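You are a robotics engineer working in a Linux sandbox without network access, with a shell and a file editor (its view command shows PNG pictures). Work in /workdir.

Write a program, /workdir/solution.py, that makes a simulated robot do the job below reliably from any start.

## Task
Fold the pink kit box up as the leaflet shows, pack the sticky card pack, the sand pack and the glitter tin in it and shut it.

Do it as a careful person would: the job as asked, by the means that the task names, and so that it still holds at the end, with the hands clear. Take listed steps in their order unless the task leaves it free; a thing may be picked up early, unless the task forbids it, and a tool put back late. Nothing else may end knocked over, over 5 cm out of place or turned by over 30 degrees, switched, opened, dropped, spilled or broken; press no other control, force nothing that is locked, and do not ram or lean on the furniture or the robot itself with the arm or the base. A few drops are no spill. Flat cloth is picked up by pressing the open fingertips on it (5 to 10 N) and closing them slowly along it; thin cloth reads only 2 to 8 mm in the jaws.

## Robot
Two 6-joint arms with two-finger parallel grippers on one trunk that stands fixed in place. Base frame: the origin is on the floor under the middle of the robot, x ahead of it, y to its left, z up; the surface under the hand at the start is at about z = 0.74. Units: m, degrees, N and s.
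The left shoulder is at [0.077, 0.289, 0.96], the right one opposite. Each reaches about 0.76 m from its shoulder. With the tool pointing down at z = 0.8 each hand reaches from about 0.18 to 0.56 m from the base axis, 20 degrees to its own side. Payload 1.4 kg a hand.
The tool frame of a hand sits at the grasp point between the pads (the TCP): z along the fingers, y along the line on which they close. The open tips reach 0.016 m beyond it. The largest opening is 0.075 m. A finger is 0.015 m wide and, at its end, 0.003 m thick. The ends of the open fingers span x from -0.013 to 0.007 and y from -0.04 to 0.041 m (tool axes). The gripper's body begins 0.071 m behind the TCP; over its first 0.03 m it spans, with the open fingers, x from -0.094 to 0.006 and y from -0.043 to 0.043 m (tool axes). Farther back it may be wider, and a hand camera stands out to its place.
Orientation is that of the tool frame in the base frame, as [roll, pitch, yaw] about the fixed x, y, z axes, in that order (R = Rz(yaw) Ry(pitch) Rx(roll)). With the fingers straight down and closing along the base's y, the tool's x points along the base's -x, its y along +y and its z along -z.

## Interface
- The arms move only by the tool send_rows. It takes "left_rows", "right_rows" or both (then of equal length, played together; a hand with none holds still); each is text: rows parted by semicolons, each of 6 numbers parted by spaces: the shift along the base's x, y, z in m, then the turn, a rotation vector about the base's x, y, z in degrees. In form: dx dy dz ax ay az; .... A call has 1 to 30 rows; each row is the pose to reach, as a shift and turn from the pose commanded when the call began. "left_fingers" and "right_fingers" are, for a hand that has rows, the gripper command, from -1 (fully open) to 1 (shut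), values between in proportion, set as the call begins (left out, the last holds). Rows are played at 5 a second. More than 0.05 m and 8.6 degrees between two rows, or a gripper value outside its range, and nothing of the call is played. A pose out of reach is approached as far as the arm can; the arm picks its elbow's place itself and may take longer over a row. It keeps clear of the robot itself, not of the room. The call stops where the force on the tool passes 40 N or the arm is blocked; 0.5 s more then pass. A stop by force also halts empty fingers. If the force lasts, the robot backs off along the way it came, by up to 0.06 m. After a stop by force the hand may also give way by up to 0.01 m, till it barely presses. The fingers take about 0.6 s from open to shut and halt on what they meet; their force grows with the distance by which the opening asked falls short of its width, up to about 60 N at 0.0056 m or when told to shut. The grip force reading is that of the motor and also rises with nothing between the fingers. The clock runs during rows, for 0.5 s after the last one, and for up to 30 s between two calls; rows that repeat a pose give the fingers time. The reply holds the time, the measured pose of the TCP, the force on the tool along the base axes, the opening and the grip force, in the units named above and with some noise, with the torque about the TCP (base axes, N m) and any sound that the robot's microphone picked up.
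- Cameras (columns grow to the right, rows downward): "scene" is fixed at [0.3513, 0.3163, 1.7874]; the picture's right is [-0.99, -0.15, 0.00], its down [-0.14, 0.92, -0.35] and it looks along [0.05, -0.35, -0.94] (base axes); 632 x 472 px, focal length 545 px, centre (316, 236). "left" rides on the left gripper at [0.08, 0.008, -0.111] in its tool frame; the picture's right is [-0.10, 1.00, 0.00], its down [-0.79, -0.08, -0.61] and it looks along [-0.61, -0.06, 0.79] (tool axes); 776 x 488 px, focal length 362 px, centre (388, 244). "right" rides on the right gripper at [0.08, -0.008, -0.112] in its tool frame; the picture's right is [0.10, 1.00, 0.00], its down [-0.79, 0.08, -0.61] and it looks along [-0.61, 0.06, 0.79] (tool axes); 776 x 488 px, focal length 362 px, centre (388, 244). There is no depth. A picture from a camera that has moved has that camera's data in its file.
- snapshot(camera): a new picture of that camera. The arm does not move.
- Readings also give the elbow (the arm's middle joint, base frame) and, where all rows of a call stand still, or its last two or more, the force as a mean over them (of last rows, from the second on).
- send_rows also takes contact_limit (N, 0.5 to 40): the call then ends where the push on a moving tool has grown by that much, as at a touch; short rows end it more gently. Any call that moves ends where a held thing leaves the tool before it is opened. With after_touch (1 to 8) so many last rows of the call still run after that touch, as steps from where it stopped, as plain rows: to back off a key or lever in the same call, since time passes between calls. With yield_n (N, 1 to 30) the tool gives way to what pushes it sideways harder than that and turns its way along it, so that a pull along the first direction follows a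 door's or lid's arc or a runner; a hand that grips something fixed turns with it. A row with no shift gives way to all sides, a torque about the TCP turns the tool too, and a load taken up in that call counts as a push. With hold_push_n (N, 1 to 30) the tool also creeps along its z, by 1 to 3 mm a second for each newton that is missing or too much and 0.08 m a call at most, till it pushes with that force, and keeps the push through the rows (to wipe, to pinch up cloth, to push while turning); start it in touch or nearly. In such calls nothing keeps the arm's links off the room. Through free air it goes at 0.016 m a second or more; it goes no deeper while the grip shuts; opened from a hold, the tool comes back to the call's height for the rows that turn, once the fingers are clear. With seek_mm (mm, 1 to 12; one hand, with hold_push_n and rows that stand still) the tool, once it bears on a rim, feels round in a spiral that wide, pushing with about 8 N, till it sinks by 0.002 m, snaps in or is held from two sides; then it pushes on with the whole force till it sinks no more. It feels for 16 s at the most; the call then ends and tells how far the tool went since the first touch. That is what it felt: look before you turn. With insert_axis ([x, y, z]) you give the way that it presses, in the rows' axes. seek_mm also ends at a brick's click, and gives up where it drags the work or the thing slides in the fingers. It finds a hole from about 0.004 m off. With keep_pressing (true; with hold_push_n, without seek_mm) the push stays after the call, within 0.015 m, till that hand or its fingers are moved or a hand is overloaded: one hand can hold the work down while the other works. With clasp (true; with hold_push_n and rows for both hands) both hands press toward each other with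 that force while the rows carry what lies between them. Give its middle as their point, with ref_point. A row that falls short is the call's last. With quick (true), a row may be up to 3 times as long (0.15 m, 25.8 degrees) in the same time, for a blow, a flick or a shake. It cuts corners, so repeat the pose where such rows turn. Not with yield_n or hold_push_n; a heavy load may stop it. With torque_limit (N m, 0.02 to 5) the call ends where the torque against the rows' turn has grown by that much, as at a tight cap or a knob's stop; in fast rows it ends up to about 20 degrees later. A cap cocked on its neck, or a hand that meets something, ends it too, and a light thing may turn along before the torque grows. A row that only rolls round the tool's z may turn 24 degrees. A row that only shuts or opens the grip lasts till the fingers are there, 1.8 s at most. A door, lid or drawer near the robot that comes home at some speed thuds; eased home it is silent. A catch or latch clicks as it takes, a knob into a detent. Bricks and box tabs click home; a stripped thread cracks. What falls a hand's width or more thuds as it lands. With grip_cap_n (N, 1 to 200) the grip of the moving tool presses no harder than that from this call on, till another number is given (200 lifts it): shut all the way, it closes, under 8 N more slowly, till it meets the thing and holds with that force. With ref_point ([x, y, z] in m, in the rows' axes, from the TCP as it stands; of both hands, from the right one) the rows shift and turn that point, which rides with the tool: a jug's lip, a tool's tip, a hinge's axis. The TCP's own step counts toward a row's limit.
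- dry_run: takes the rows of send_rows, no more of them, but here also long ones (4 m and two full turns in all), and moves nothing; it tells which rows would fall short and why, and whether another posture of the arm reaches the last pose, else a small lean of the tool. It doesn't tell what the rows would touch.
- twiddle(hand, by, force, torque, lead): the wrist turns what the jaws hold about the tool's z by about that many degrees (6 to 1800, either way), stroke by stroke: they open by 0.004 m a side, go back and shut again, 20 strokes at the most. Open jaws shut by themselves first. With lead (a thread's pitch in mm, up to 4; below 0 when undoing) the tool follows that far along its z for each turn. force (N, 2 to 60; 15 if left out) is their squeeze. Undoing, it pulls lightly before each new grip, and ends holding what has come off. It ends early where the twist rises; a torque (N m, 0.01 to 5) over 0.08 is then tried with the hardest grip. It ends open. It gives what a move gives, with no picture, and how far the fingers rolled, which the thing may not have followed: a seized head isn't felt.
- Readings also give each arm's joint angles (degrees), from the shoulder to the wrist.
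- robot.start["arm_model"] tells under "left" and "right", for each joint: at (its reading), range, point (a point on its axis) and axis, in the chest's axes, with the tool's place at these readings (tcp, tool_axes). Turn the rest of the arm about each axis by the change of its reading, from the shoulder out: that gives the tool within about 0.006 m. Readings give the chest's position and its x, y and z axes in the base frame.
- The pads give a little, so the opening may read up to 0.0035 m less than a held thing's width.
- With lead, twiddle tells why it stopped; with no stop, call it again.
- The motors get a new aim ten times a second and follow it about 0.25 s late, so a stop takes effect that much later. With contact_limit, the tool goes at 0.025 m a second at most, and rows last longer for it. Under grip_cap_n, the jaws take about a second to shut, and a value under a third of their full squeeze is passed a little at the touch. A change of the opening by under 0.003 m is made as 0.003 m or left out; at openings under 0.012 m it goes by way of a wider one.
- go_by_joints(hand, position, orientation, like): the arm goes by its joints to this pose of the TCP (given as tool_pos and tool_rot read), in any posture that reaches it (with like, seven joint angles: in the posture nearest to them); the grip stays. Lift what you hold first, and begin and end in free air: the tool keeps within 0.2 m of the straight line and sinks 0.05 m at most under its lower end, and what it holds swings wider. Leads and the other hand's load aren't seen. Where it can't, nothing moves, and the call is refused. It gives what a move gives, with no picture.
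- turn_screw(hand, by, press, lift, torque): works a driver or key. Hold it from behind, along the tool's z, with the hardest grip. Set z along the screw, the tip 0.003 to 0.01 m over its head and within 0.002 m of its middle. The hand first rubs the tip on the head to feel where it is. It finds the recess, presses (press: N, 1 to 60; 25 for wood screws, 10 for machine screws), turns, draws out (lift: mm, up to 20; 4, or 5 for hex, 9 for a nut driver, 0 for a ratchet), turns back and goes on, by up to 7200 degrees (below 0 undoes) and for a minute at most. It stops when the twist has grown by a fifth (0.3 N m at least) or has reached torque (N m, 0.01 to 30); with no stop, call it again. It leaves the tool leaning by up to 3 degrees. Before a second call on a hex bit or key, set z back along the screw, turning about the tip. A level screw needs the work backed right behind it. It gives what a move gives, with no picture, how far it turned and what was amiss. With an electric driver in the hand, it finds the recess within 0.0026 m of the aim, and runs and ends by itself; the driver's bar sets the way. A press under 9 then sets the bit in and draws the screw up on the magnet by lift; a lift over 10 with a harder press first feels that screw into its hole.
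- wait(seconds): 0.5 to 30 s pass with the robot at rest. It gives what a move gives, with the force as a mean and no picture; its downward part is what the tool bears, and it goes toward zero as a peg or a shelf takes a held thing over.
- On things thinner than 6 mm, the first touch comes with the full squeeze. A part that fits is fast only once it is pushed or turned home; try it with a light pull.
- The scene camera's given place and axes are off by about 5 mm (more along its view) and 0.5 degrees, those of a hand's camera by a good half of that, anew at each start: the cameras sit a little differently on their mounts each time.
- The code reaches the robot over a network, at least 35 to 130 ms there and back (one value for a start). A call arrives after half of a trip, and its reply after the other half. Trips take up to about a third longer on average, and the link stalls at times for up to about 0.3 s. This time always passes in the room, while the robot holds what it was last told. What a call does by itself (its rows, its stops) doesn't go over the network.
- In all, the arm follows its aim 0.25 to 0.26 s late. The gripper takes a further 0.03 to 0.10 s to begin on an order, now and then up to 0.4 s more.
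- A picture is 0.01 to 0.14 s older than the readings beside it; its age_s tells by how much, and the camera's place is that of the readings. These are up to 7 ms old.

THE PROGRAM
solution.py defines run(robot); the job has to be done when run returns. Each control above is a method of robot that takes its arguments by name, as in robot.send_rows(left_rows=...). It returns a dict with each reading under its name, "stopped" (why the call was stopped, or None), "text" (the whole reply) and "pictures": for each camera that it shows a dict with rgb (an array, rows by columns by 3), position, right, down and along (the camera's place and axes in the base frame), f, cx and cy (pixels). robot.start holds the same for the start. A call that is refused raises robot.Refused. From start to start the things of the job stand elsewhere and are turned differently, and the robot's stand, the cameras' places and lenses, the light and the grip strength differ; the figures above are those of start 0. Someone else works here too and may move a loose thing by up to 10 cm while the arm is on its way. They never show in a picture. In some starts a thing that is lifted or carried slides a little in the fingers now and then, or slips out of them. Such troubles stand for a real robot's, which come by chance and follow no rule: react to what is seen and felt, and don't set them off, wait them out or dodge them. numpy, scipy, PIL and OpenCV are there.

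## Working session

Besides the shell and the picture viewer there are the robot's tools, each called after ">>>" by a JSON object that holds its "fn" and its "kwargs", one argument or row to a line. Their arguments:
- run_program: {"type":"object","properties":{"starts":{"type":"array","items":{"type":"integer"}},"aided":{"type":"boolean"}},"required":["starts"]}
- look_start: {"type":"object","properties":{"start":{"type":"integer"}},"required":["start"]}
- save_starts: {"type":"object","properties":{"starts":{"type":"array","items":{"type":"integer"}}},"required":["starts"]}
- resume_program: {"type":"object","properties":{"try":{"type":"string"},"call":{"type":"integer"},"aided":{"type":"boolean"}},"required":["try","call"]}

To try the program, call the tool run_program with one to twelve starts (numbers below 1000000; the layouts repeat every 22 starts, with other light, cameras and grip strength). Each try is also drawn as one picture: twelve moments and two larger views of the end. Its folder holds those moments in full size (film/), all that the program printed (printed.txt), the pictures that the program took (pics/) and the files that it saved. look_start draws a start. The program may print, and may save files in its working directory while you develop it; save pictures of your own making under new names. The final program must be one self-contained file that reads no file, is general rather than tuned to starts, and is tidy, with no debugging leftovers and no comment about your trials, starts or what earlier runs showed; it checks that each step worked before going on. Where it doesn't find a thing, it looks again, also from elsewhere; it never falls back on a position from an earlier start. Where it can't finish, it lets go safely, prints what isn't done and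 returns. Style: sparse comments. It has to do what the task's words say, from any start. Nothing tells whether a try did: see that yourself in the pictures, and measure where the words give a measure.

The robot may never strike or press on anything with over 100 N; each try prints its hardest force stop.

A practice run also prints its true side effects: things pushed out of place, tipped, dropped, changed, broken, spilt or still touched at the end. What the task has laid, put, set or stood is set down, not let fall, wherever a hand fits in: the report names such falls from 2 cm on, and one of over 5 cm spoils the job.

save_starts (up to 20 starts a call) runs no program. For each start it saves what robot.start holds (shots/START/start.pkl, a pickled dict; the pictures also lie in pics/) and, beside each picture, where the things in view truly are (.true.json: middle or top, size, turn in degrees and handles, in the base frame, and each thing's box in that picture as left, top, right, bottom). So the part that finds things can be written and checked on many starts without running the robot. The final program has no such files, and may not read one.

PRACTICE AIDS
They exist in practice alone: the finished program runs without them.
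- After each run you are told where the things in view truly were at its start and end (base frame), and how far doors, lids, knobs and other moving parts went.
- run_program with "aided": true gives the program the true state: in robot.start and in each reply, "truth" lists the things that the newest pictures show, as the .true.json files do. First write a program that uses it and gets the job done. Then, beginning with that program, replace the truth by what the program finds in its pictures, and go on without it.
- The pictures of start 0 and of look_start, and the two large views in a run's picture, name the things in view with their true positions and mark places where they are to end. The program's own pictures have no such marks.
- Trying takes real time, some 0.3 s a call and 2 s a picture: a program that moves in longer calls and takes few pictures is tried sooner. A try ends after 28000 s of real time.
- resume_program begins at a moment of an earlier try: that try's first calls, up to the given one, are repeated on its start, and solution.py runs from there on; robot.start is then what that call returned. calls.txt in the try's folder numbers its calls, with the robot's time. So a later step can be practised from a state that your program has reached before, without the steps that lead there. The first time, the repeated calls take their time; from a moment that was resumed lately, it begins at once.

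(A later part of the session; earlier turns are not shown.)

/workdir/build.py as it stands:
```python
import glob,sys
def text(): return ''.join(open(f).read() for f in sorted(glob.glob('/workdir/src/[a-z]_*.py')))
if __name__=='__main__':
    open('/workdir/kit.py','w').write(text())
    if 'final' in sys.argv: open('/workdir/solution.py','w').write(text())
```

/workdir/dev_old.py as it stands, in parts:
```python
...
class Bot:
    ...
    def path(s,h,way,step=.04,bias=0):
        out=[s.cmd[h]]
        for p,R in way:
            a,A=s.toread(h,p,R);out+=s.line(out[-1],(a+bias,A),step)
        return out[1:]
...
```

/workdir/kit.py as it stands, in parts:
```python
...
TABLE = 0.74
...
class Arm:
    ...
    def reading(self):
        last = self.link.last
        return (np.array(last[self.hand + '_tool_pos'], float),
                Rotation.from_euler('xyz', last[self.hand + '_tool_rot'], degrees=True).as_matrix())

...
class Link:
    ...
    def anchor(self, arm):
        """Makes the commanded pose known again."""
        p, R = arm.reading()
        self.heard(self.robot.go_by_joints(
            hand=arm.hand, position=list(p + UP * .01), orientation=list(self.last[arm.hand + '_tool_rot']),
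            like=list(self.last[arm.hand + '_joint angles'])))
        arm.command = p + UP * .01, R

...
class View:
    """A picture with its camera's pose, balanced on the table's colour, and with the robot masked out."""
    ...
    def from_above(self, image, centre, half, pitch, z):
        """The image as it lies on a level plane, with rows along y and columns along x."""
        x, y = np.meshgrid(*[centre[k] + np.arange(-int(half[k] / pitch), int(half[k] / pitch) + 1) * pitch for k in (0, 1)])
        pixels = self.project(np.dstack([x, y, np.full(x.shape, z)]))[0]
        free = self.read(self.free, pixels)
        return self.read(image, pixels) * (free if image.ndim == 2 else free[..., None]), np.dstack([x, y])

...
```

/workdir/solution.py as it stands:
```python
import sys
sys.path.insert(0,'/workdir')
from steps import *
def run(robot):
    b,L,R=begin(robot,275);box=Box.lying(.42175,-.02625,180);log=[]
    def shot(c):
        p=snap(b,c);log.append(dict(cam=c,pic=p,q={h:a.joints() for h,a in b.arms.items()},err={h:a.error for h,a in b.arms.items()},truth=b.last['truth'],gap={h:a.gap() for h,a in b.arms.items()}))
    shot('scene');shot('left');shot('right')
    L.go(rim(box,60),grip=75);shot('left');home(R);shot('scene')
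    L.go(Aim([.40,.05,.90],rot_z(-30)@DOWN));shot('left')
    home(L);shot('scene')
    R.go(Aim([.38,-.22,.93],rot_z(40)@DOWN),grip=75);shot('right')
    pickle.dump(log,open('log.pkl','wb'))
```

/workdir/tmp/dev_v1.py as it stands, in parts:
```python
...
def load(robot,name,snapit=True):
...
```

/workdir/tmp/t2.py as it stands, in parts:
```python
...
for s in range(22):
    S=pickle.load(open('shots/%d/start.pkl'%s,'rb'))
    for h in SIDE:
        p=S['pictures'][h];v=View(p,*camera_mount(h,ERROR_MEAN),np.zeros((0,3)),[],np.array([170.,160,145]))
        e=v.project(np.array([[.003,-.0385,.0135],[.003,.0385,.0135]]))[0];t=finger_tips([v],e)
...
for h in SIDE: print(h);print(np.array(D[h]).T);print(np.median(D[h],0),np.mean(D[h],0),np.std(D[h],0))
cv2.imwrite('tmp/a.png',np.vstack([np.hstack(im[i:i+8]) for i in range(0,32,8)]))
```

```bash
cd /workdir; sed -n 250,330p core.py; ls old runs | head -100; ls runs/059*; 
```

```text
    def grip(self, gap, **options):
        self.bot.play({self: [self.command] * 3}, {self: gap}, **options)

    def go(self, aim, grip=None):
        """Goes by the joints, through free air."""
        start, q = self.wanted, self.solve(aim)
        n = int(max(abs(q - start).max() / 6, np.linalg.norm(aim.tcp() - self.aim.tcp()) / .04)) + 1
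        self.aim, self.wanted, self.lead = aim, q, np.clip(2 * (q - start), -FRICTION, FRICTION)
        path = [chain(self.hand, start + (q - start) * t + self.lead)[2:] for t in np.arange(1, n + 1) / n]
        return self.bot.play({self: path}, {self: grip})


class Bot:
    def __init__(self, robot):
        self.robot, self.last = robot, robot.start
        if 'left_tool_pos' not in self.last:
            self.last = robot.wait(seconds=.5)
        self.arms = {hand: Arm(self, hand) for hand in SIDE}

    def play(self, paths, grips=None, **options):
        """Sends commanded poses as rows; returns whether all were played."""
        paths = {arm: self.divided([arm.command] + path) for arm, path in paths.items()}
        count = max(map(len, paths.values()))
        for k in range(0, count, 30):
            call = dict(options)
            for arm, path in paths.items():
                part = (path + path[-1:] * (count - len(path)))[k:k + 30]
                p0, R0 = arm.command
                call[arm.hand + '_rows'] = '; '.join(
                    '%.5f %.5f %.5f %.3f %.3f %.3f' % (*(p - p0), *turn_of(R @ R0.T)) for p, R in part)
                if (grips or {}).get(arm) is not None:
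                    call[arm.hand + '_fingers'] = float(np.clip(1 - grips[arm] / 37.5, -1, 1))
                arm.command = part[-1]
            self.last = self.robot.send_rows(**call)
            if 'heard' in self.last: print('HEARD', self.last['heard'])
            if self.last['stopped'] or 'short by' in self.last['text']:
                print('STOP', self.last['stopped'], [l for l in self.last['text'].split('\n') if 'short' in l])
                for arm in paths:
                    arm.resume()
                return False
        return True

    @staticmethod
    def divided(poses):
        out = []
        for (p0, R0), (p1, R1) in zip(poses, poses[1:]):
            v = turn_of(R1 @ R0.T)
            n = int(max(np.linalg.norm(p1 - p0) / .048, np.linalg.norm(v) / 8.3)) + 1
            out += [(p0 + (p1 - p0) * k / n, turn(v * k / n) @ R0) for k in range(1, n + 1)]
        return out
old:
core.py
dev.py
feas.py
mock.py
model.py
poses.py
steps.py

runs:
003_start0
004_start0
005_start0
005_start16
005_start9
006_start16
007_start1
008_start1
009_start1
010_start1
011_start1
012_start1
013_start1
014_start1
015_start1
016_start1
017_start1
018_start1
019_start1
020_start1
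021_start1
022_start1
023_start1
024_start1
025_start1
026_start1
027_start1
028_start1
029_start1
030_start1
031_start1
032_start1
033_start1
034_start1
035_start1
036_start1
037_start1
038_start1
039_start1
040_start1
041_start1
042_start1
043_start1
044_start1
045_start1
046_start1
047_start1
048_start1
049_start1
050_start1
051_start1
052_start1
053_start1
054_start1
055_start1
056_start1
057_start1
058_start1
059_start1
060_start1
061_start1
calls.txt
film
film.png
out.txt
printed.txt
solution.py
```

View /workdir/start0/pics/000_scene.png

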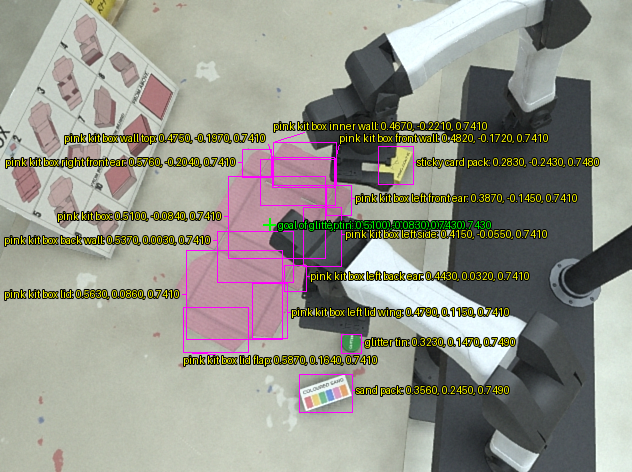

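```bash
cd /workdir; for r in 017 018 019 020 021 022 023 024 025 026 027 028 029 030 031 032 033 034 035 036 037 038; do echo "== $r"; sed -n '4,$p' runs/${r}_start1/solution.py | cut -c1-330; done
```

```text
== 017
def run(robot):
    quiet();b=Bot(robot,'/workdir/tmp/s0.pkl');b.snap('scene')
    rng=np.random.default_rng(0)
    for h in SIDE:
        s=SIDE[h]
        for p,R in [((.45,.40*s,.80),DOWN),((.3,.44*s,.80),Rz(70*s)@Ry(-15)@DOWN),((.5,.42*s,.80),Rz(-30*s)@Ry(-25)@Rx(-20*s)@DOWN)]:
            p=np.array(p);b.go(h,p,R);b.grip(h,1);p=p-[0,0,.06]-R@TIP;b.move(h,p+[0,0,.005],R);b.move(h,p-[0,0,.009],R,step=.005);p0,R0=b.cmd[h]
            for i in range(14):
                d=rng.uniform(-1,1,3)*[.016,.016,.003]
                b.rows({h:b.line(b.cmd[h],(p0+d,R0),step=.015)})
            b.move(h,p+[0,0,.06],R)
        b.go(h,*home(h))
    pickle.dump(TR,open('tr2.pkl','wb'))
== 018
def run(robot):
    b,L,R,kw=load(robot,'s0');box=truebox(b)
    hold(b,box,R,(35,0),(1,0));st(b,box,R,'hold')
    raise_side(b,box,L,-1)
    for t in (1,5,20): b.last=robot.wait(seconds=t);st(b,box)
    R.move(R.aim.moved(),R.aim.moved(UP*.08));home(R);snap(b,'scene')
    hold(b,box,L,(-30,0),(-1,0));st(b,box,L,'hold')
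    raise_side(b,box,R,1,peak=115)
    snap(b,'left');save(b,'s1',box=box)
== 019
def run(robot):
    b,L,R,kw=load(robot,'s0');box=truebox(b)
    hold(b,box,R,(35,0),(1,0));st(b,box,R,'hold')
    raise_side(b,box,L,R,-1)
    for t in (1,5,20): b.last=robot.wait(seconds=t);st(b,box)
    R.move(R.aim.moved(),R.aim.moved(UP*.08));home(R);snap(b,'scene');box=truebox(b)
    hold(b,box,L,(-30,0),(-1,0));st(b,box,L,'hold')
    raise_side(b,box,R,L,1,peak=104)
    snap(b,'left');save(b,'s1',box=box)
== 020
def run(robot):
    b,L,R,kw=load(robot,'s0');box=truebox(b)
    drag(b,box,R,Box((.37,0),-90));box=truebox(b)
    hold(b,box,R,(35,0),(1,0));st(b,box,R,'hold')
    raise_side(b,box,L,R,-1,peak=100,more=(106,112))
    for t in (1,5,20): b.last=robot.wait(seconds=t);st(b,box)
    R.move(R.aim.moved(),R.aim.moved(UP*.08));home(R);snap(b,'scene');box=truebox(b)
    hold(b,box,L,(-30,0),(-1,0));st(b,box,L,'hold')
    raise_side(b,box,R,L,1,peak=110)
    snap(b,'left');save(b,'s1',box=box)
== 021
def trial(b,box,arm,holder,s,tilt,segs,N0,N1,go):
    out=np.array([s,0,0.]);T=lambda t:frame(-out*sin(t)-UP*cos(t),np.array([0,-1.,0]));R=T(tilt);sg=np.sign(R[:,1]@out);pt=pad(sg)
    A=lambda v,f=ZERO:box.aim(v,R,f,pt)
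    z=land(b,box,arm,out*128,R,pt,75,high=25,go=go)[2]
    against(b,arm,holder,[A(out*128+UP*z,-UP*2),A(out*121+UP*z,-UP*2-out*3),A(out*121+UP*z,-UP*1-out*N0)],step=.003)
    e=box.local(arm.pose()[0]);print('tilt',tilt,N0,N1,'z %.1f'%z,'edge',e,box.R.T@arm.force(),ang(b),end=' | ');e[1]=0;e[2]=z
    def at(a):
        along=out*cos(a)+UP*sin(a);normal=UP*cos(a)-out*sin(a)
        return A(e+(along-out)*45,-along*np.interp(a,[0,14],[N0,N1])+normal*6.2*min(1,a/18))
    for seg in segs:
        against(b,arm,holder,map(at,seg));p=box.local(arm.pose()[0])-e;print('%g(%.1f,%.1f)'%(now(b,'left side'),-s*p[0],p[2]-45*sin(now(b,'left side'))),end=' ')
        if -s*p[0]>12: break
    against(b,arm,holder,[arm.aim.moved(),A(e+out*14+UP*20)]);st(b,box)
def run(robot):
    b,L,R,kw=load(robot,'s0');box=truebox(b)
    drag(b,box,R,Box((.37,0),-90));box=truebox(b)
    hold(b,box,R,(35,0),(1,0));st(b,box,R,'hold');go=True
    slow=[(2,4),(6,8),(11,14)];fast=[(2,4,6,8,11,14)];fine=[(1,2,3,4,5,6),(7,8,9,10,11,12,13,14)]
    for tilt,segs,N0,N1 in [(9,slow,8,18),(9,fast,8,18),(9,fine,8,18),(9,fast,12,18),(15,fast,8,18),(25,fast,8,18),(5,fast,8,18),(9,fast,8,18),(15,slow,8,18),(9,fast,6,14)]:
        trial(b,box,L,R,-1,tilt,segs,N0,N1,go);go=False;box=truebox(b)
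== 022
def run(robot):
    b,L,R,kw=load(robot,'s0');box=truebox(b)
    drag(b,box,R,Box((.36,0),-90));box=truebox(b)
    hold(b,box,R,(93,0),(1,0),tilt=35,press=17);st(b,box,R,'hold')
    pry(b,box,L,R,(-121,0),(-1,0,0),197.5,60,(0,-1,0))
    snap(b,'scene');snap(b,'right');t=38
    L.move(side_aim(box,-1,t,t,70));L.move(side_aim(box,-1,t,t,20),step=.02);st(b,box,L,'in');L.grip(0);st(b,box,L,'grip')
    R.move(R.aim.moved(),R.aim.moved(np.array([0,-.04,.06])));home(R);st(b,box,L,'free')
    for a,tl in [(45,25),(55,10),(65,0),(90,0),(110,0)]:
        L.move(side_aim(box,-1,a,tl,20,4*(tl==0)+2,1),step=.015);st(b,box,L,a)
    L.move(side_aim(box,-1,88));L.grip(30);st(b,box,L,'open');L.move(L.aim.moved(UP*.06));home(L);snap(b,'scene');box=truebox(b);t=now(b,'right side')
    R.go(side_aim(box,1,t+5,0,75));R.move(side_aim(box,1,t+5,0,55),grip=30);R.move(side_aim(box,1,t+5),step=.02);R.grip(0);st(b,box,R,'grip')
    for a in (65,90,106):
        R.move(side_aim(box,1,a,0,20,6,1),step=.015);st(b,box,R,a)
    R.move(side_aim(box,1,86));R.grip(30);st(b,box,R,'open');R.move(R.aim.moved(UP*.06));home(R);b.last=robot.wait(seconds=20);snap(b,'scene');st(b,box)
    save(b,'s1',box=box)
== 023
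def trial(b,box,arm,holder,prog,push,go):
    out=np.array([-1.,0,0]);edge=np.array([-121,0,0.]);length=197.5;T=lambda t:frame(-out*sin(t)-UP*cos(t),np.array([0,-1.,0]));R=T(9);pt=pad(np.sign(R[:,1]@out))
    A=lambda v,f=ZERO,t=9:box.aim(v,T(t),f,pt)
    z=land(b,box,arm,edge+out*7,R,pt,75,high=30,go=go)[2];edge[2]=z
    arm.move(A(edge+out*7-UP*.3),A(edge-out*8-UP*.3),step=.003);e=box.local(arm.pose()[0]);print(push,'z %.1f touch %s'%(z,e),end=' | ');e[2]=z
    arm.aim=A(e,-out*3);arm.wanted=arm.solve(arm.aim)
    def at(a,t,n=push):
        along=out*cos(a)+UP*sin(a);normal=UP*cos(a)-out*sin(a)
        return A(e+(along-out)*length,-along*n+normal*300/length*min(1,a/20),t)
    against(b,arm,holder,[at(0,9)],share=.4)
    for a,t in prog:
        against(b,arm,holder,[at(a,t)],share=.4,step=.005);d=box.local(arm.pose()[0])-box.local(arm.aim.p);tl=truth(b)['pink kit box']['tilt']
        print('%d/%d:%g,%g(%.0f)'%(a,t,now(b,'right side'),now(b,'left side'),-d@(out*cos(a)+UP*sin(a))),end=' ')
        if now(b,'right side')<a-9: break
    against(b,arm,holder,[arm.aim.moved(),A(e+out*25+UP*(10+length*sin(a)),t=t)]);st(b,box)
def run(robot):
    b,L,R,kw=load(robot,'s0');box=truebox(b)
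    drag(b,box,R,Box((.36,0),-90));box=truebox(b)
    hold(b,box,R,(93,0),(1,0),tilt=35,press=17);go=True
    for push,prog in [(8,[(12,9),(12,20),(12,30),(12,40),(12,50),(12,60),(12,70)]),(5,[(12,9),(12,25),(12,40),(12,55),(12,70)]),(12,[(12,9),(12,25),(12,40),(12,55),(12,70)]),(8,[(16,9),(4,9),(16,9),(4,9),(16,9),(4,9),(16,9)]),(8,[(12,9),(20,5),(28,0),(34,-4),(40,-8),(46,-10),(52,-10)])]:
        trial(b,box,L,R,prog,push,go);go=False
== 024
def run(robot):
    b,L,R,kw=load(robot,'s0');box=truebox(b)
    drag(b,box,R,Box((.35,0.02),-90));box=truebox(b)
    hold(b,box,R,(93,0),(1,0),tilt=35,press=17);st(b,box,R,'hold')
    pry(b,box,L,R,(-121,0),(-1,0,0),197.5,46,(0,-1,0),back=(30,22,16))
    for t in (2,10): b.last=robot.wait(seconds=t);st(b,box)
    save(b,'s1',box=box)
    T=lambda t:frame([sin(t),0,-cos(t)],np.array([0,-1.,0]))
    def P(a,r,t=40,gap=75):
        return box.aim(np.array([76.5,0,1.2])+np.array([-cos(a),0,sin(a)])*r,T(t),point=pad(1,gap))
    L.move(P(1,215),P(1,180),step=.02);st(b,box,L,'under')
    for a in (15,30,45,55): L.move(P(a,176),step=.015);st(b,box,L,a)
    t=55;L.move(side_aim(box,-1,t,t,20),step=.01,grip=0);st(b,box,L,'grip')
    R.move(R.aim.moved(),R.aim.moved(np.array([0,-.04,.06])));home(R);snap(b,'scene');st(b,box,L,'free')
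    for a,tl in [(55,40),(60,25),(65,10),(70,0),(90,0),(110,0)]:
        L.move(side_aim(box,-1,a,tl,20,4*(tl==0)+2,1),step=.015);st(b,box,L,a)
    L.move(side_aim(box,-1,88));L.grip(30);st(b,box,L,'open');L.move(L.aim.moved(UP*.06));home(L);snap(b,'scene');st(b,box);box=truebox(b);t=now(b,'right side')
    R.go(side_aim(box,1,t+5,0,75));R.move(side_aim(box,1,t+5,0,55),grip=30);R.move(side_aim(box,1,t+5),step=.02);R.grip(0);st(b,box,R,'grip')
    for a in (65,90,106):
        R.move(side_aim(box,1,a,0,20,6,1),step=.015);st(b,box,R,a)
    R.move(side_aim(box,1,86));R.grip(30);st(b,box,R,'open');R.move(R.aim.moved(UP*.06));home(R);b.last=robot.wait(seconds=20);snap(b,'scene');st(b,box)
    save(b,'s2',box=box)
== 025
def run(robot):
    b,L,R=begin(robot,'s1',79);L.resume();R.resume();box=b.memo['box'];st(b,box,L)
    def rel(m):
        L.move(side_aim(box,-1,88,0,20,4));L.grip(60);wait(b,1);st(b,box,L,m)
    L.move(side_aim(box,-1,110,0,20,6,0));
    for t in (.5,5,20): wait(b,t);st(b,box,L,'held');print(b.last['left_moment'],inverse('left',*L.command)-L.joints())
    for a in (100,90,80,70,60,50,40,50,70,90,110,115):
        L.move(side_aim(box,-1,a,0,20,6,0));st(b,box,L,a);print(b.last['left_moment'],((inverse('left',*L.command)-L.joints()-L.lead)*STIFFNESS*100))
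    L.move(side_aim(box,-1,70,0,20,4));L.grip(40);wait(b,1);st(b,box,L,'open')
    wait(b,20);st(b,box,L,'open')
== 026
def run(robot):
    b,L,R=begin(robot,'s1',79);L.resume();R.resume();box=b.memo['box'];st(b,box,L)
    a=60
    for peak,ts in [(110,(10,)),(110,(30,)),(110,(30,30,30)),(125,(.5,)),(125,(30,)),(135,(.5,))]:
        L.move(side_aim(box,-1,peak,0,20,5,0));st(b,box,L,'peak')
        for t in ts: wait(b,t)
        st(b,box,L,'held %s'%(ts,));print(b.last['left_moment'])
        L.move(side_aim(box,-1,a+12,0,20,4));L.grip(40);wait(b,1);st(b,box,L,'open')
        a=now(b,'left side');box=truebox(b);L.move(side_aim(box,-1,a,0,20,0));L.grip(0)
== 027
def run(robot):
    b,L,R=begin(robot,'s0',35);snap(b,'scene');box=truebox(b)
    drag(b,box,R,Box.lying(.42,0.045,-120));box=truebox(b)
    hold(b,box,R,(93,0),(1,0),tilt=35,press=17);st(b,box,R,'hold')
    lever(b,box,L,R,-1)
    first_side(b,box,L,R,-1);release(b,box,L);box=truebox(b)
    take(b,box,L,on_side(box,1,40));overfold(b,box,L,1,40);st(b,box,L)
    release(b,box,L)
== 028
def run(robot):
    b,L,R=begin(robot,'s0',35);snap(b,'scene');box=truebox(b)
    pry1(b,box,L,1,lean=0)
    box=truebox(b);pry1(b,box,L,-1,lean=25,peak=40)
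== 029
def run(robot):
    b,L,R=begin(robot,'s0',35);snap(b,'scene');box=truebox(b)
    pry1(b,box,L,-1,lean=22,peak=35,y=-30)
    box=truebox(b);pry1(b,box,L,1,lean=15,y=-45)
== 030
def run(robot):
    b,L,R=begin(robot);box=truebox(b)
    box=carry(b,box,L,Box.lying(.42,.05,-122),lambda bx:on_side(bx,-1,88));release(b,box,L);box=truebox(b)
    take(b,box,L,on_side(box,1,40,y=-20,lean=25));overfold(b,box,L,1,40)
    L.move(on_side(box,1,88,lean=25))
    box=carry(b,box,L,Box.lying(.40,-.0,180),lambda bx:on_side(bx,1,88,lean=25));release(b,box,L);box=truebox(b)
    take(b,box,L,on_side(box,-1,88,y=-45,lean=30),go=False);L.move(on_side(box,-1,88,y=-45,lean=30,force=-UP*8))
    R.go(lifted(ear_push(box,1,1,0),70))
    ear(b,box,R,1,1);ear(b,box,R,-1,1)
== 031
def run(robot):
    b,L,R=begin(robot,69);box=truebox(b)
    box=carry(b,box,L,Box.lying(.42,.05,-122),lambda bx:on_side(bx,-1,88));release(b,box,L);box=truebox(b)
    take(b,box,L,on_side(box,1,40,y=-20,lean=25));overfold(b,box,L,1,40)
    L.move(on_side(box,1,88,lean=25))
    box=carry(b,box,L,Box.lying(.40,-.0,180),lambda bx:on_side(bx,1,88,lean=25));release(b,box,L);box=truebox(b)
    take(b,box,L,on_side(box,-1,88,y=-45,lean=30),go=False);L.move(on_side(box,-1,88,y=-45,lean=30,force=-UP*8))
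    R.go(lifted(ear_push(box,1,1,0),70))
    ear(b,box,R,1,1);ear(b,box,R,-1,1)
== 032
def run(robot):
    b,L,R=begin(robot,73);box=truebox(b)
    take(b,box,L,on_side(box,1,40,y=5,lean=22));overfold(b,box,L,1,40)
    L.move(on_side(box,1,88,lean=25))
    box=carry(b,box,L,Box.lying(.40,-.0,180),lambda bx:on_side(bx,1,88,lean=25));release(b,box,L);box=truebox(b)
    take(b,box,L,on_side(box,-1,88,y=-45,lean=30),go=False);L.move(on_side(box,-1,88,y=-45,lean=30,force=-UP*8))
    R.go(lifted(ear_push(box,1,1,0),70))
    ear(b,box,R,1,1);ear(b,box,R,-1,1)
== 033
def run(robot):
    b,L,R=begin(robot,35,'s0');snap(b,'scene');box=truebox(b)
    hold(b,box,R,(93,0),(1,0),tilt=30,press=17);st(b,box,R,'hold')
    lever(b,box,L,R,-1,peak=26)
    first_side(b,box,L,R,-1)
    box=carry(b,box,L,Box.lying(.43,.055,-120),lambda bx:on_side(bx,-1,88));overfold(b,box,L,-1,88);release(b,box,L);box=truebox(b)
    a=on_side(box,1,33,y=5,lean=22,r=24);g=26
    low=Aim(box.at((76.5+27,5,3)),a.R,tip=pad(np.sign(-a.R[2,1]),g)) if 0 else Aim(box.at((76.5+27,5,3)),a.R,point=pad(np.sign(-a.R[2,1]),g))
    out=low.moved(box.R@X*.03)
    L.move(lifted(out,90),grip=g);L.move(lifted(out,4));L.settle();L.move(low,step=.01);st(b,box,L,'low');L.move(a,grip=0,step=.005);L.grip(0);st(b,box,L,'grip')
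    overfold(b,box,L,1,33)
    L.move(on_side(box,1,88,lean=25))
    box=carry(b,box,L,Box.lying(.40,-.0,180),lambda bx:on_side(bx,1,88,lean=25));release(b,box,L);box=truebox(b)
    take(b,box,L,on_side(box,-1,88,y=-45,lean=30),go=False);L.move(on_side(box,-1,88,y=-45,lean=30,force=-UP*8))
    R.go(lifted(ear_push(box,1,1,0),70))
    ear(b,box,R,-1,1);ear(b,box,R,1,1)
    L.move(L.aim.moved());release(b,box,L);L.move(lifted(ear_push(box,-1,-1,0),70));box=truebox(b)
    take(b,box,R,on_side(box,1,88,y=45,lean=-30),go=False);R.move(on_side(box,1,88,y=45,lean=-30,force=-UP*8))
    ear(b,box,L,1,-1,155);ear(b,box,L,-1,-1,158)
== 034
def run(robot):
    b,L,R=begin(robot,67);box=truebox(b)
    a=on_side(box,1,36,y=5,lean=27,r=24);g=26
    low=Aim(box.at((76.5+27,5,3)),a.R,point=pad(np.sign(-a.R[2,1]),g))
    out=low.moved(box.R@X*.028)
    L.move(lifted(out,60),grip=g);L.move(lifted(out,4));L.settle();L.move(low,step=.01);st(b,box,L,'low');L.move(a,grip=0,step=.005);L.grip(0);st(b,box,L,'grip')
    overfold(b,box,L,1,36,y=5,lean=27)
    box=carry(b,box,L,Box.lying(.40,-.0,180),lambda bx:on_side(bx,1,88,y=5,lean=27));release(b,box,L);box=truebox(b)
    take(b,box,L,on_side(box,-1,88,y=-45,lean=30),go=False);L.move(on_side(box,-1,88,y=-45,lean=30,force=-UP*8))
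    R.go(lifted(ear_push(box,1,1,0),70))
    ear(b,box,R,-1,1);ear(b,box,R,1,1)
    L.move(L.aim.moved());release(b,box,L);L.move(lifted(ear_push(box,-1,-1,0),70));box=truebox(b)
    take(b,box,R,on_side(box,1,88,y=45,lean=-30),go=False);R.move(on_side(box,1,88,y=45,lean=-30,force=-UP*8))
    ear(b,box,L,1,-1,155);ear(b,box,L,-1,-1,158)
== 035
def run(robot):
    b,L,R=begin(robot,93);box=truebox(b)
    letgo(b,box,L);box=truebox(b);holdside(b,box,L,1,-40,30);ear(b,box,R,1,1,160)
    letgo(b,box,L);L.move(lifted(ear_push(box,-1,-1,0),70));box=truebox(b)
    holdside(b,box,R,-1,30,-30);ear(b,box,L,-1,-1,156);letgo(b,box,R);box=truebox(b)
    holdside(b,box,R,1,30,-30);ear(b,box,L,1,-1,156)
    front_up(b,box,L,R)
== 036
def run(robot):
    b,L,R=begin(robot,147);box=truebox(b)
    roll_in(b,box,L)
    print(b.last['text'])
    L.grip(30);st(b,box,L,'opened');L.move(lifted(L.aim,70));st(b,box,L,'up')
== 037
def run(robot):
    b,L,R=begin(robot,147);box=truebox(b)
    roll_in(b,box,L)
    print(b.last['text'].split('chest axes')[1])
    L.move(L.aim.moved(),grip=30,grip_cap_n=200);st(b,box,L,'opened');L.move(lifted(L.aim,70));st(b,box,L,'up')
== 038
def run(robot):
    b,L,R=begin(robot,158);box=truebox(b)
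    def T(): print([l for l in b.last['text'].split('\n') if not l.startswith(('left','right','chest','time'))],[k for k in b.last if not k.startswith(('left','right','chest','time'))])
    for phi in (165,180):
        a,g=rolling(box,phi,1);L.move(a,grip=g if phi<180 else 0,step=.006,grip_cap_n=40 if phi==180 else 200);st(b,box,L,phi);T()
    L.move(L.aim.moved(),grip=30,grip_cap_n=200);L.move(lifted(L.aim,60));st(b,box,L,'up')
    Rr=frame(-UP,X)
    for x in (0,):
        P=lambda z,f=0:box.aim((x,-64.5,z),Rr,force=-UP*f)
        L.move(P(60),grip=0);L.settle();L.move(P(46),step=.004);st(b,box,L,'touch')
        for f in (5,10,15,20,25): L.move(P(46,f),P(46,f));st(b,box,L,f);T()
        L.move(P(46),P(90));st(b,box,L,'off')
    print(truth(b)['inner wall'],truth(b)['wall top'],truth(b)['pink kit box'])
    R.move(R.aim.moved());release(b,box,R)
    L.move(box.aim((0,-20,110),frame([0,.0,-1],Y)));snap(b,'left')
```

```bash
cd /workdir; for r in 039 040 041 042 043 044 045 046 047 048 049 050 051 052 053 054 055 056 057 058 059 060; do echo "== $r $(grep -m1 'begin(' runs/${r}_start1/solution.py | cut -c1-100)"; done; for r in 039 040 041 042 043 044 045 046 047 048 049 050 051 052 053; do echo "== $r"; sed -n '5,$p' runs/${r}_start1/solution.py | cut -c1-300; done
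```

```text
== 039     b,L,R=begin(robot,162);box=truebox(b)
== 040     b,L,R=begin(robot,147);box=truebox(b)
== 041     b,L,R=begin(robot,179);box=truebox(b)
== 042     b,L,R=begin(robot,188);box=truebox(b)
== 043     b,L,R=begin(robot,244);snap(b,'scene');box=Box.lying(.595,-.069,120,{'back wall':5})
== 044     b,L,R=begin(robot,244);snap(b,'scene');box=Box.lying(.595,-.069,120,{'back wall':5})
== 045     b,L,R=begin(robot,280);box=Box.lying(.412,-.019,-179)
== 046     b,arm,R=begin(robot,293);L=arm;box=Box.lying(.412,-.019,-179);name='sand pack';width=40
== 047     b,arm,R=begin(robot,293);L=arm;box=Box.lying(.412,-.019,-179);name='sand pack';width=40
== 048     b,L,R=begin(robot,345);box=Box.lying(.411,-.020,-179)
== 049     b,L,R=begin(robot,345);box=Box.lying(.411,-.020,-179)
== 050     b,L,R=begin(robot,345);box=Box.lying(.411,-.020,-179)
== 051     b,L,R=begin(robot,188);Rb=L.aim.R@frame(-UP,X).T;box=Box.lying(*(L.aim.p-Rb@[0,-.0655,0])[:2],at
== 052     b,L,R=begin(robot,230);box=Box.lying(.52,.045,131,{'back wall':36,'lid':2});pose=lambda bx:front
== 053     b,L,R=begin(robot,252);box=Box.lying(.42,-.02,180,{'back wall':34,'lid':2})
== 054     b,L,R=begin(robot,254);box=Box.lying(.42,-.02,180,{'back wall':34,'lid':2})
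== 055     b,L,R=begin(robot,275);box=Box.lying(.421,-.028,180,{'back wall':3,'lid':0})
== 056     b,L,R=begin(robot,254);box=Box.lying(.42,-.02,180,{'back wall':34,'lid':2})
== 057     b,L,R=begin(robot,275);box=Box.lying(.42175,-.02625,180)
== 058     b,L,R=begin(robot,275);box=Box.lying(.42175,-.02625,180)
== 059     b,L,R=begin(robot,275);box=Box.lying(.42175,-.02625,180)
== 060     b,L,R=begin(robot,301);box=Box.lying(.4225,-.017,180)
== 039
    b,L,R=begin(robot,162);box=truebox(b)
    def T(): print([l for l in b.last['text'].split('\n') if not l.startswith(('left','right','chest','time'))])
    Rr=frame(-UP,X);st(b,box,L,'start')
    for x in (0,):
        P=lambda z,f=0:box.aim((x,-64.5,z),Rr,force=-UP*f)
        L.move(P(60),grip=0);L.settle();L.move(P(46),step=.004);st(b,box,L,'touch')
        for f in (5,10,15,20,25): L.move(P(46,f),P(46,f));st(b,box,L,f);T()
        L.move(P(46),P(90));st(b,box,L,'off')
    print(truth(b)['inner wall'],truth(b)['wall top'],truth(b)['pink kit box'])
    L.move(box.aim((0,-150,150),frame([0,.5,-1],X)));R.move(R.aim.moved());release(b,box,R)
    R.move(box.aim((0,10,80),frame([0,-.2,-1],Y)));snap(b,'right')
== 040
    b,L,R=begin(robot,147);box=truebox(b)
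    for phi in np.arange(0,166,15):
        a,g=rolling(box,phi,1);L.move(a,grip=g,step=.006)
    st(b,box,L,'165')
    a,g=rolling(box,180,1);L.move(a.moved(force=-UP*3),step=.006,grip=0,grip_cap_n=40);L.grip(0);st(b,box,L,'pinch %s'%b.last['left_gripper_force'])
    L.grip(0,grip_cap_n=20);st(b,box,L,'less %s'%b.last['left_gripper_force'])
    for f in (10,18,24,30):
        L.move(a.moved(force=-UP*f),a.moved(force=-UP*f));st(b,box,L,f)
    L.move(a.moved(force=-UP*3));L.grip(30,grip_cap_n=200);st(b,box,L,'opened');L.move(lifted(L.aim,50));st(b,box,L,'up')
    Rr=frame(-UP,X);P=lambda z,f=0:box.aim((0,-64.5,z),Rr,force=-UP*f)
    L.move(P(60),grip=0);L.settle();L.move(P(46),step=.004);st(b,box,L,'touch')
    for f in (5,10,15,20,25): L.move(P(46,f),P(46,f));st(b,box,L,f)
    L.move(P(46),P(90));st(b,box,L,'off')
== 041
    b,L,R=begin(robot,179);box=truebox(b)
    take(b,box,L,on_front(box),go=False);letgo(b,box,R);R.move(lifted(R.aim,40).moved(np.array([0,-.08,0])))
    prebend(b,box,L);release(b,box,L,30);home(L);snap(b,'scene');box=truebox(b)
    pose=lambda bx:on_side(bx,-1,89,y=30,lean=-30)
    take(b,box,R,pose(box),go=False);box=carry(b,box,R,Box.lying(.575,-.06,120,box.angles),pose);release(b,box,R);home(R);snap(b,'scene');box=truebox(b);print(box.centre,box.yaw())
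    flapfold(b,box,R,'left lid wing',135,-12,28);home(R);snap(b,'scene');box=truebox(b)
    flapfold(b,box,R,'right lid wing',135,12,-12);home(R);snap(b,'scene');box=truebox(b);st(b,box,R)
== 042
    b,L,R=begin(robot,188);box=truebox(b)
    prebend(b,box,L,R);release(b,box,L,30);home(L);snap(b,'scene');box=truebox(b)
    pose=lambda bx:on_side(bx,-1,89,y=30,lean=-30)
    take(b,box,R,pose(box));box=carry(b,box,R,Box.lying(.575,-.06,120,box.angles),pose);release(b,box,R);home(R);snap(b,'scene');box=truebox(b);print(box.centre,box.yaw())
    flapfold(b,box,R,'left lid wing',135,-12,28);home(R);snap(b,'scene');box=truebox(b)
    flapfold(b,box,R,'right lid wing',135,12,-12);home(R);snap(b,'scene');box=truebox(b);st(b,box,R)
== 043
    b,L,R=begin(robot,244);snap(b,'scene');box=Box.lying(.595,-.069,120,{'back wall':5})
    pose=lambda bx:on_side(bx,-1,89,y=45,lean=-30)
    take(b,box,R,pose(box));box=carry(b,box,R,Box.lying(.42,.0,180,box.angles),pose);release(b,box,R);box=truebox(b);home(R);print(box.centre*1000,box.yaw())
    flapfold(b,box,R,'lid flap',150,0,15);home(R);snap(b,'scene');box=truebox(b);print(box.centre*1000,box.yaw())
    pack(b,box,L,'sand pack',40,(-39,6),90);snap(b,'scene');box=truebox(b)
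    pack(b,box,R,'sticky card pack',52,(26,-17),180);snap(b,'scene');box=truebox(b)
    pack(b,box,L,'glitter tin',37,(26,36),90);wait(b,.5);snap(b,'scene')
== 044
    b,L,R=begin(robot,244);snap(b,'scene');box=Box.lying(.595,-.069,120,{'back wall':5})
    pose=lambda bx:on_side(bx,-1,89,y=28,lean=-30)
    take(b,box,R,pose(box));box=carry(b,box,R,Box.lying(.42,.0,180,box.angles),pose);release(b,box,R);box=truebox(b);home(R);print(box.centre*1000,box.yaw())
    flapfold(b,box,R,'lid flap',150,0,15);home(R);snap(b,'scene');box=truebox(b);print(box.centre*1000,box.yaw())
    pack(b,box,L,'sand pack',40,(-39,6),90);snap(b,'scene');box=truebox(b)
    pack(b,box,R,'sticky card pack',52,(26,-17),180);snap(b,'scene');box=truebox(b)
    pack(b,box,L,'glitter tin',37,(26,36),90);wait(b,.5);snap(b,'scene')
== 045
    b,L,R=begin(robot,280);box=Box.lying(.412,-.019,-179)
    a=Aim([.49,.2,TABLE+.004],L.aim.R);L.move(lifted(a,60),lifted(a,6));L.move(lifted(a,-1),step=.004);L.grip(60,grip_cap_n=200);L.move(lifted(a,60));home(L);snap(b,'scene')
    pack(b,box,L,'sand pack',40,(-39,6),90);snap(b,'scene');box=truebox(b)
    pack(b,box,R,'sticky card pack',52,(26,-17),180);snap(b,'scene');box=truebox(b)
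    pack(b,box,L,'glitter tin',37,(26,36),90);wait(b,.5);snap(b,'scene')
== 046
    b,arm,R=begin(robot,293);L=arm;box=Box.lying(.412,-.019,-179);name='sand pack';width=40
    g=box.aim((-39,6,5.2),rot_z(90)@frame(-UP,X));print(inverse('left',g.tcp(),g.R),arm.wanted);arm.go(lifted(g,80));arm.move(lifted(g,48));arm.settle();arm.move(lifted(g,8),step=.02);arm.settle();arm.move(lifted(g,-1),step=.004)
    arm.grip(width+6,grip_cap_n=200);arm.move(lifted(g,80));home(arm);snap(b,'scene');box=truebox(b)
    pack(b,box,R,'sticky card pack',52,(26,-17),180);snap(b,'scene');box=truebox(b)
    pack(b,box,L,'glitter tin',37,(26,36),90);wait(b,.5);snap(b,'scene')
== 047
    b,arm,R=begin(robot,293);L=arm;box=Box.lying(.412,-.019,-179);name='sand pack';width=40
    g=box.aim((39,6,5.2),rot_z(270)@frame(-UP,X));print(inverse('left',g.tcp(),g.R),arm.wanted);arm.go(lifted(g,80));arm.move(lifted(g,48));arm.settle();arm.move(lifted(g,8),step=.02);arm.settle();arm.move(lifted(g,-1),step=.004)
    arm.grip(width+6,grip_cap_n=200);arm.move(lifted(g,80));home(arm);snap(b,'scene');box=truebox(b)
    pack(b,box,R,'sticky card pack',52,(-26,-14),0);snap(b,'scene');box=truebox(b)
    pack(b,box,L,'glitter tin',37,(-28,36),-70);wait(b,.5);snap(b,'scene')
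== 048
    b,L,R=begin(robot,345);box=Box.lying(.411,-.020,-179)
    raise_lid(b,box,L,R)
    for l in (38,48,58,66,72,76,80,84,88,90):
        R.move(on_lid(box,86,l,f=2.8,down=1),step=.015);st(b,box,R,l)
== 049
    b,L,R=begin(robot,345);box=Box.lying(.411,-.020,-179)
    raise_lid(b,box,L,R)
    for l in (38,48,58,66,72,76,80,84,88,90):
        R.move(on_lid(box,86,l,f=2.8,down=1),step=.015);st(b,box,R,l)
== 050
    b,L,R=begin(robot,345);box=Box.lying(.411,-.020,-179)
    raise_lid(b,box,L,R)
    L.move(edge_hold(box,z=30),grip=75);L.move(edge_hold(box,z=6));L.settle();L.move(edge_hold(box,z=-1),step=.003);st(b,box,L,'edge')
    L.move(edge_hold(box,f=[0,3,-18]));st(b,box,L,'press')
    R.move(on_lid(box,70,10),on_lid(box,88,14))
    for l in (24,34,44,50):
        R.move(on_lid(box,88,l,f=2.8,down=1),step=.015);st(b,box,R,l)
    L.move(edge_hold(box),L.aim.moved(box.R@(-Y*.03+UP*.01)));st(b,box,L,'free')
    for l in (58,66,72,76,80,84,88,90):
        R.move(on_lid(box,88,l,f=2.8,down=1),step=.015);st(b,box,R,l)
== 051
    b,L,R=begin(robot,188);Rb=L.aim.R@frame(-UP,X).T;box=Box.lying(*(L.aim.p-Rb@[0,-.0655,0])[:2],atan2(Rb[1,0],Rb[0,0]));print(box.centre*1000,box.yaw())
    pose=lambda bx:front(bx,l=25);L.grip(20);L.move(pose(box));L.grip(0)
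    back_up(b,box,L,R);box=box.bent({'back wall':now(b,'back wall'),'lid':now(b,'lid')} if now(b,'back wall')>30 else {'back wall':50,'lid':4})
    R.move(lifted(R.aim,60));home(R)
    box=carry(b,box,L,Box.lying(.52,.045,131,box.angles),pose,lift=6);L.move(L.aim.moved(force=-UP*6))
    wingfold(b,box,R,1);wingfold(b,box,R,-1);home(R)
    box=carry(b,box,L,Box.lying(.42,-.02,180,box.angles),pose,lift=6);L.move(L.aim.moved(force=-UP*6))
    tuckfold(b,box,R);home(R);snap(b,'scene');st(b,box,R)
== 052
    b,L,R=begin(robot,230);box=Box.lying(.52,.045,131,{'back wall':36,'lid':2});pose=lambda bx:front(bx,l=25)
    home(R)
    box=carry(b,box,L,Box.lying(.54,.07,162,box.angles),pose,lift=6);L.move(L.aim.moved(force=-UP*6))
    wingfold(b,box,R,1);R.move(lifted(R.aim,50))
    box=carry(b,box,L,Box.lying(.42,-.02,180,box.angles),pose,lift=6);L.move(L.aim.moved(force=-UP*6))
    tuckfold(b,box,R,135);R.move(lifted(R.aim,50));snap(b,'scene');st(b,box,R)
    shut(b,box,L,R,26)
== 053
    b,L,R=begin(robot,252);box=Box.lying(.42,-.02,180,{'back wall':34,'lid':2})
    if 'truth' in robot.start and robot.start['time']>0:
        p=np.array(b.last['right_tool_pos'])+[0,0,.01];Rr=R.reading()[1];resync(b,R);R.resume();R.command=(p,Rr)
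    L.move(L.aim.moved(force=-UP*6))
    tuckfold(b,box,R,135);box=box.bent({'back wall':25,'lid':1})
    flatten(b,box,L,R)
    shut(b,box,L,R,26)
```

```bash
cd /workdir; cat > tmp/m.py <<'E'
import sys;sys.path.insert(0,'/workdir')
from kit import *
import pickle,json
np.set_printoptions(precision=4,suppress=True,linewidth=200)
out=[]
for s in range(22):
    st=pickle.load(open('shots/%d/start.pkl'%s,'rb'));p=st['pictures']['scene']
    ax=np.array([p['right'],p['down'],p['along']]).T
    v=View(p,np.array(p['position']),ax,np.zeros((0,3)),[])
    img,g=v.from_above(np.asarray(p['rgb'],'f4'),(.5,-.05),(.42,.62),.004,TABLE)
    img=np.ascontiguousarray(img.transpose(1,0,2)[::-1,::-1,::-1]).astype('u1');cv2.putText(img,str(s),(4,16),0,.6,(0,0,255),2)
    P=lambda x,y:(int((.57-y)/.004),int((.92-x)/.004))
    cv2.rectangle(img,P(.72,.28),P(.17,-.37),(255,0,0),1)
    for x,y in((.3,.4),(.42,.38),(.36,-.46)): cv2.circle(img,P(x,y),10,(0,0,255),1)
    out.append(img)
    if s<5:
        h='left';c=st['pictures'][h];R=Rotation.from_euler('xyz',st[h+'_tool_rot'],degrees=True).as_matrix()
        print(R.T@(np.array(c['position'])-st[h+'_tool_pos']),R.T@c['along'],R.T@c['right'],c['f'],c['cx'],p['position'],p['f'])
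out+=[out[0]*0]*3
cv2.imwrite('tmp/a.png',np.vstack([np.hstack(out[i:i+5]) for i in range(0,25,5)]))
E
python3 build.py; python3 tmp/m.py
```

```text
[ 0.0808  0.0076 -0.1119] [-0.6089 -0.059   0.791 ] [-0.0971  0.9953 -0.0004] 362.1 388.0 [0.3513 0.3163 1.7874] 545.4
[ 0.0798  0.0081 -0.1118] [-0.6088 -0.0593  0.791 ] [-0.097   0.9952 -0.0001] 362.1 388.0 [ 0.1963 -0.2379  2.1298] 568.9
[ 0.0792  0.008  -0.1121] [-0.6087 -0.0601  0.7911] [-0.0999  0.995  -0.0014] 362.1 388.0 [ 0.1455 -0.1474  1.7694] 539.9
[ 0.0803  0.0076 -0.112 ] [-0.6092 -0.0604  0.7906] [-0.0976  0.9952  0.001 ] 362.1 388.0 [0.2056 0.2885 1.796 ] 465.6
[ 0.0804  0.0082 -0.1119] [-0.6088 -0.0612  0.7909] [-0.0974  0.9952  0.002 ] 362.1 388.0 [ 0.4207 -0.3427  1.8565] 380.8
```

View /workdir/tmp/a.png

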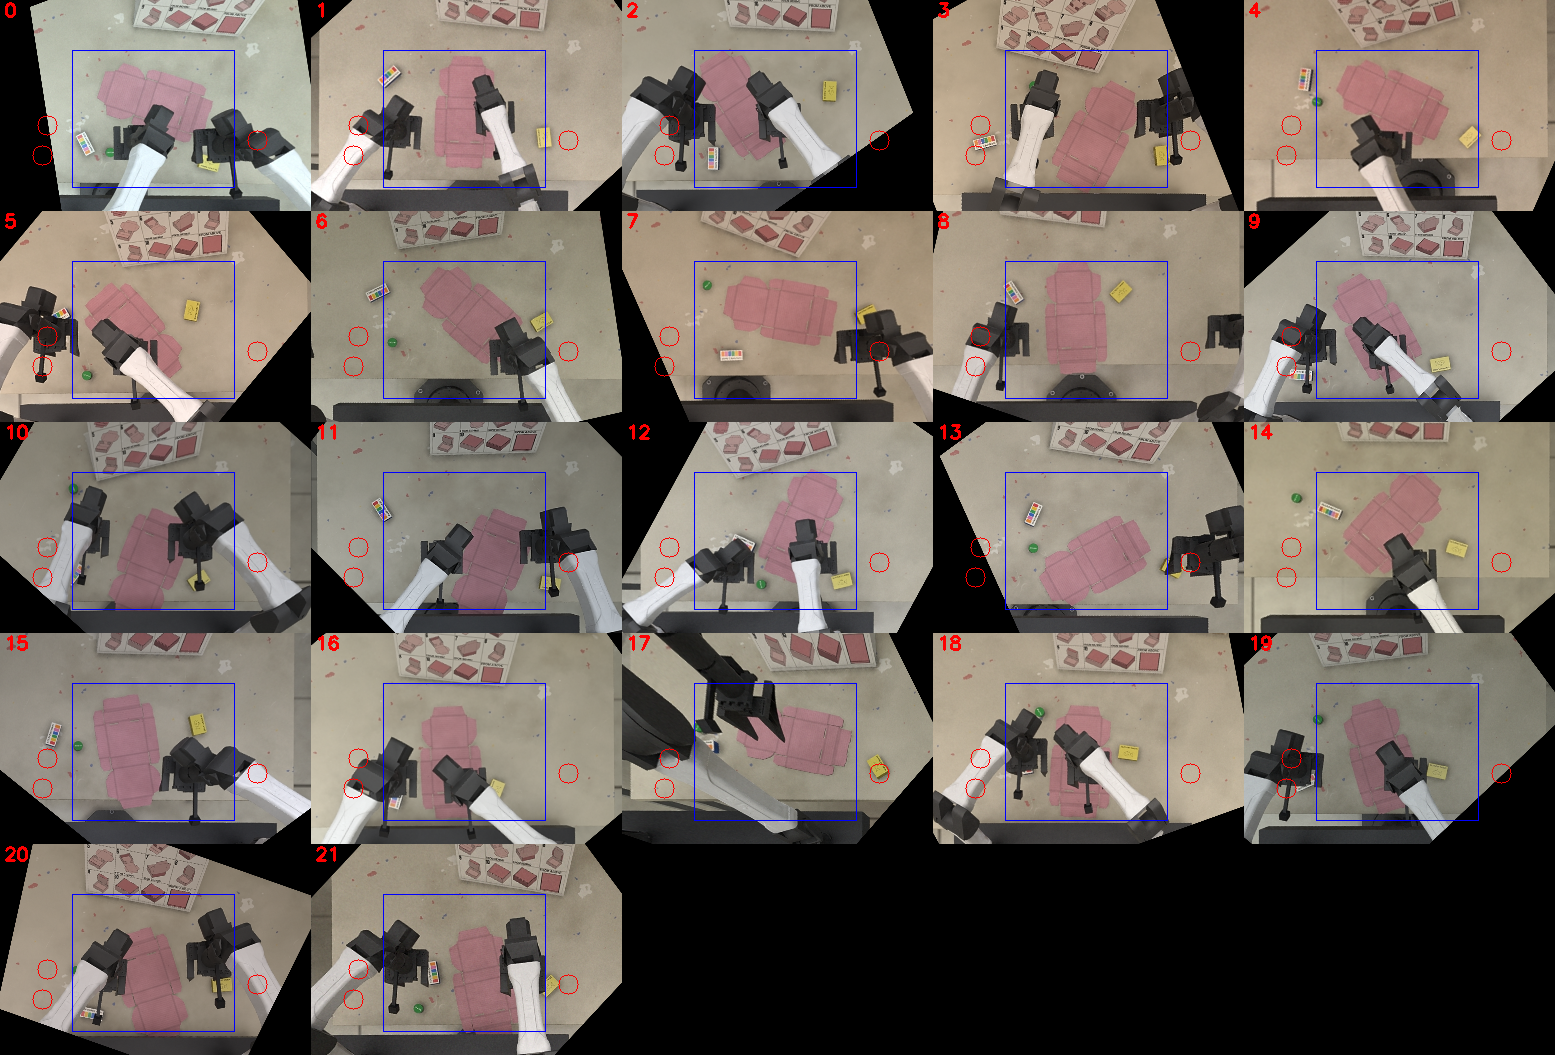

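```bash
cd /workdir; python3 - <<'E'
import cv2,numpy as np
a=[cv2.resize(cv2.imread(f),(776,540)) for f in ('shots/3/pics/000_scene.png','shots/3/pics/000_left.png','shots/20/pics/000_scene.png','shots/20/pics/000_right.png')]
cv2.imwrite('tmp/a.png',np.vstack([np.hstack(a[:2]),np.hstack(a[2:])]))
E
python3 -c "
import json
d=json.load(open('shots/3/pics/000_scene.true.json'));print(d.keys());print([t['name'] for t in d['things']])"; cat runs/060_start1/printed.txt | tail -30 | cut -c1-300
```

```text
dict_keys(['time_s', 'things'])
['pink kit box', 'sticky card pack', 'pink kit box inside', 'sand pack', 'glitter tin', 'pink kit box right back ear', 'pink kit box right side', 'pink kit box back wall', 'pink kit box right lid wing', 'pink kit box left front ear', 'pink kit box lid', 'pink kit box right front ear', 'pink kit box left side', 'pink kit box front wall', 'pink kit box left back ear', 'pink kit box wall top']
Traceback (most recent call last):
  File "solution.py", line 10, in run
    home(L);R.move(lifted(R.aim,80));home(R);snap(b,'scene');st(b,box,L,'end');print(truth(b)['lid'],truth(b)['pink kit box'])
                                                                                     ~~~~~~~~^^^^^^^
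KeyError: 'lid'
```

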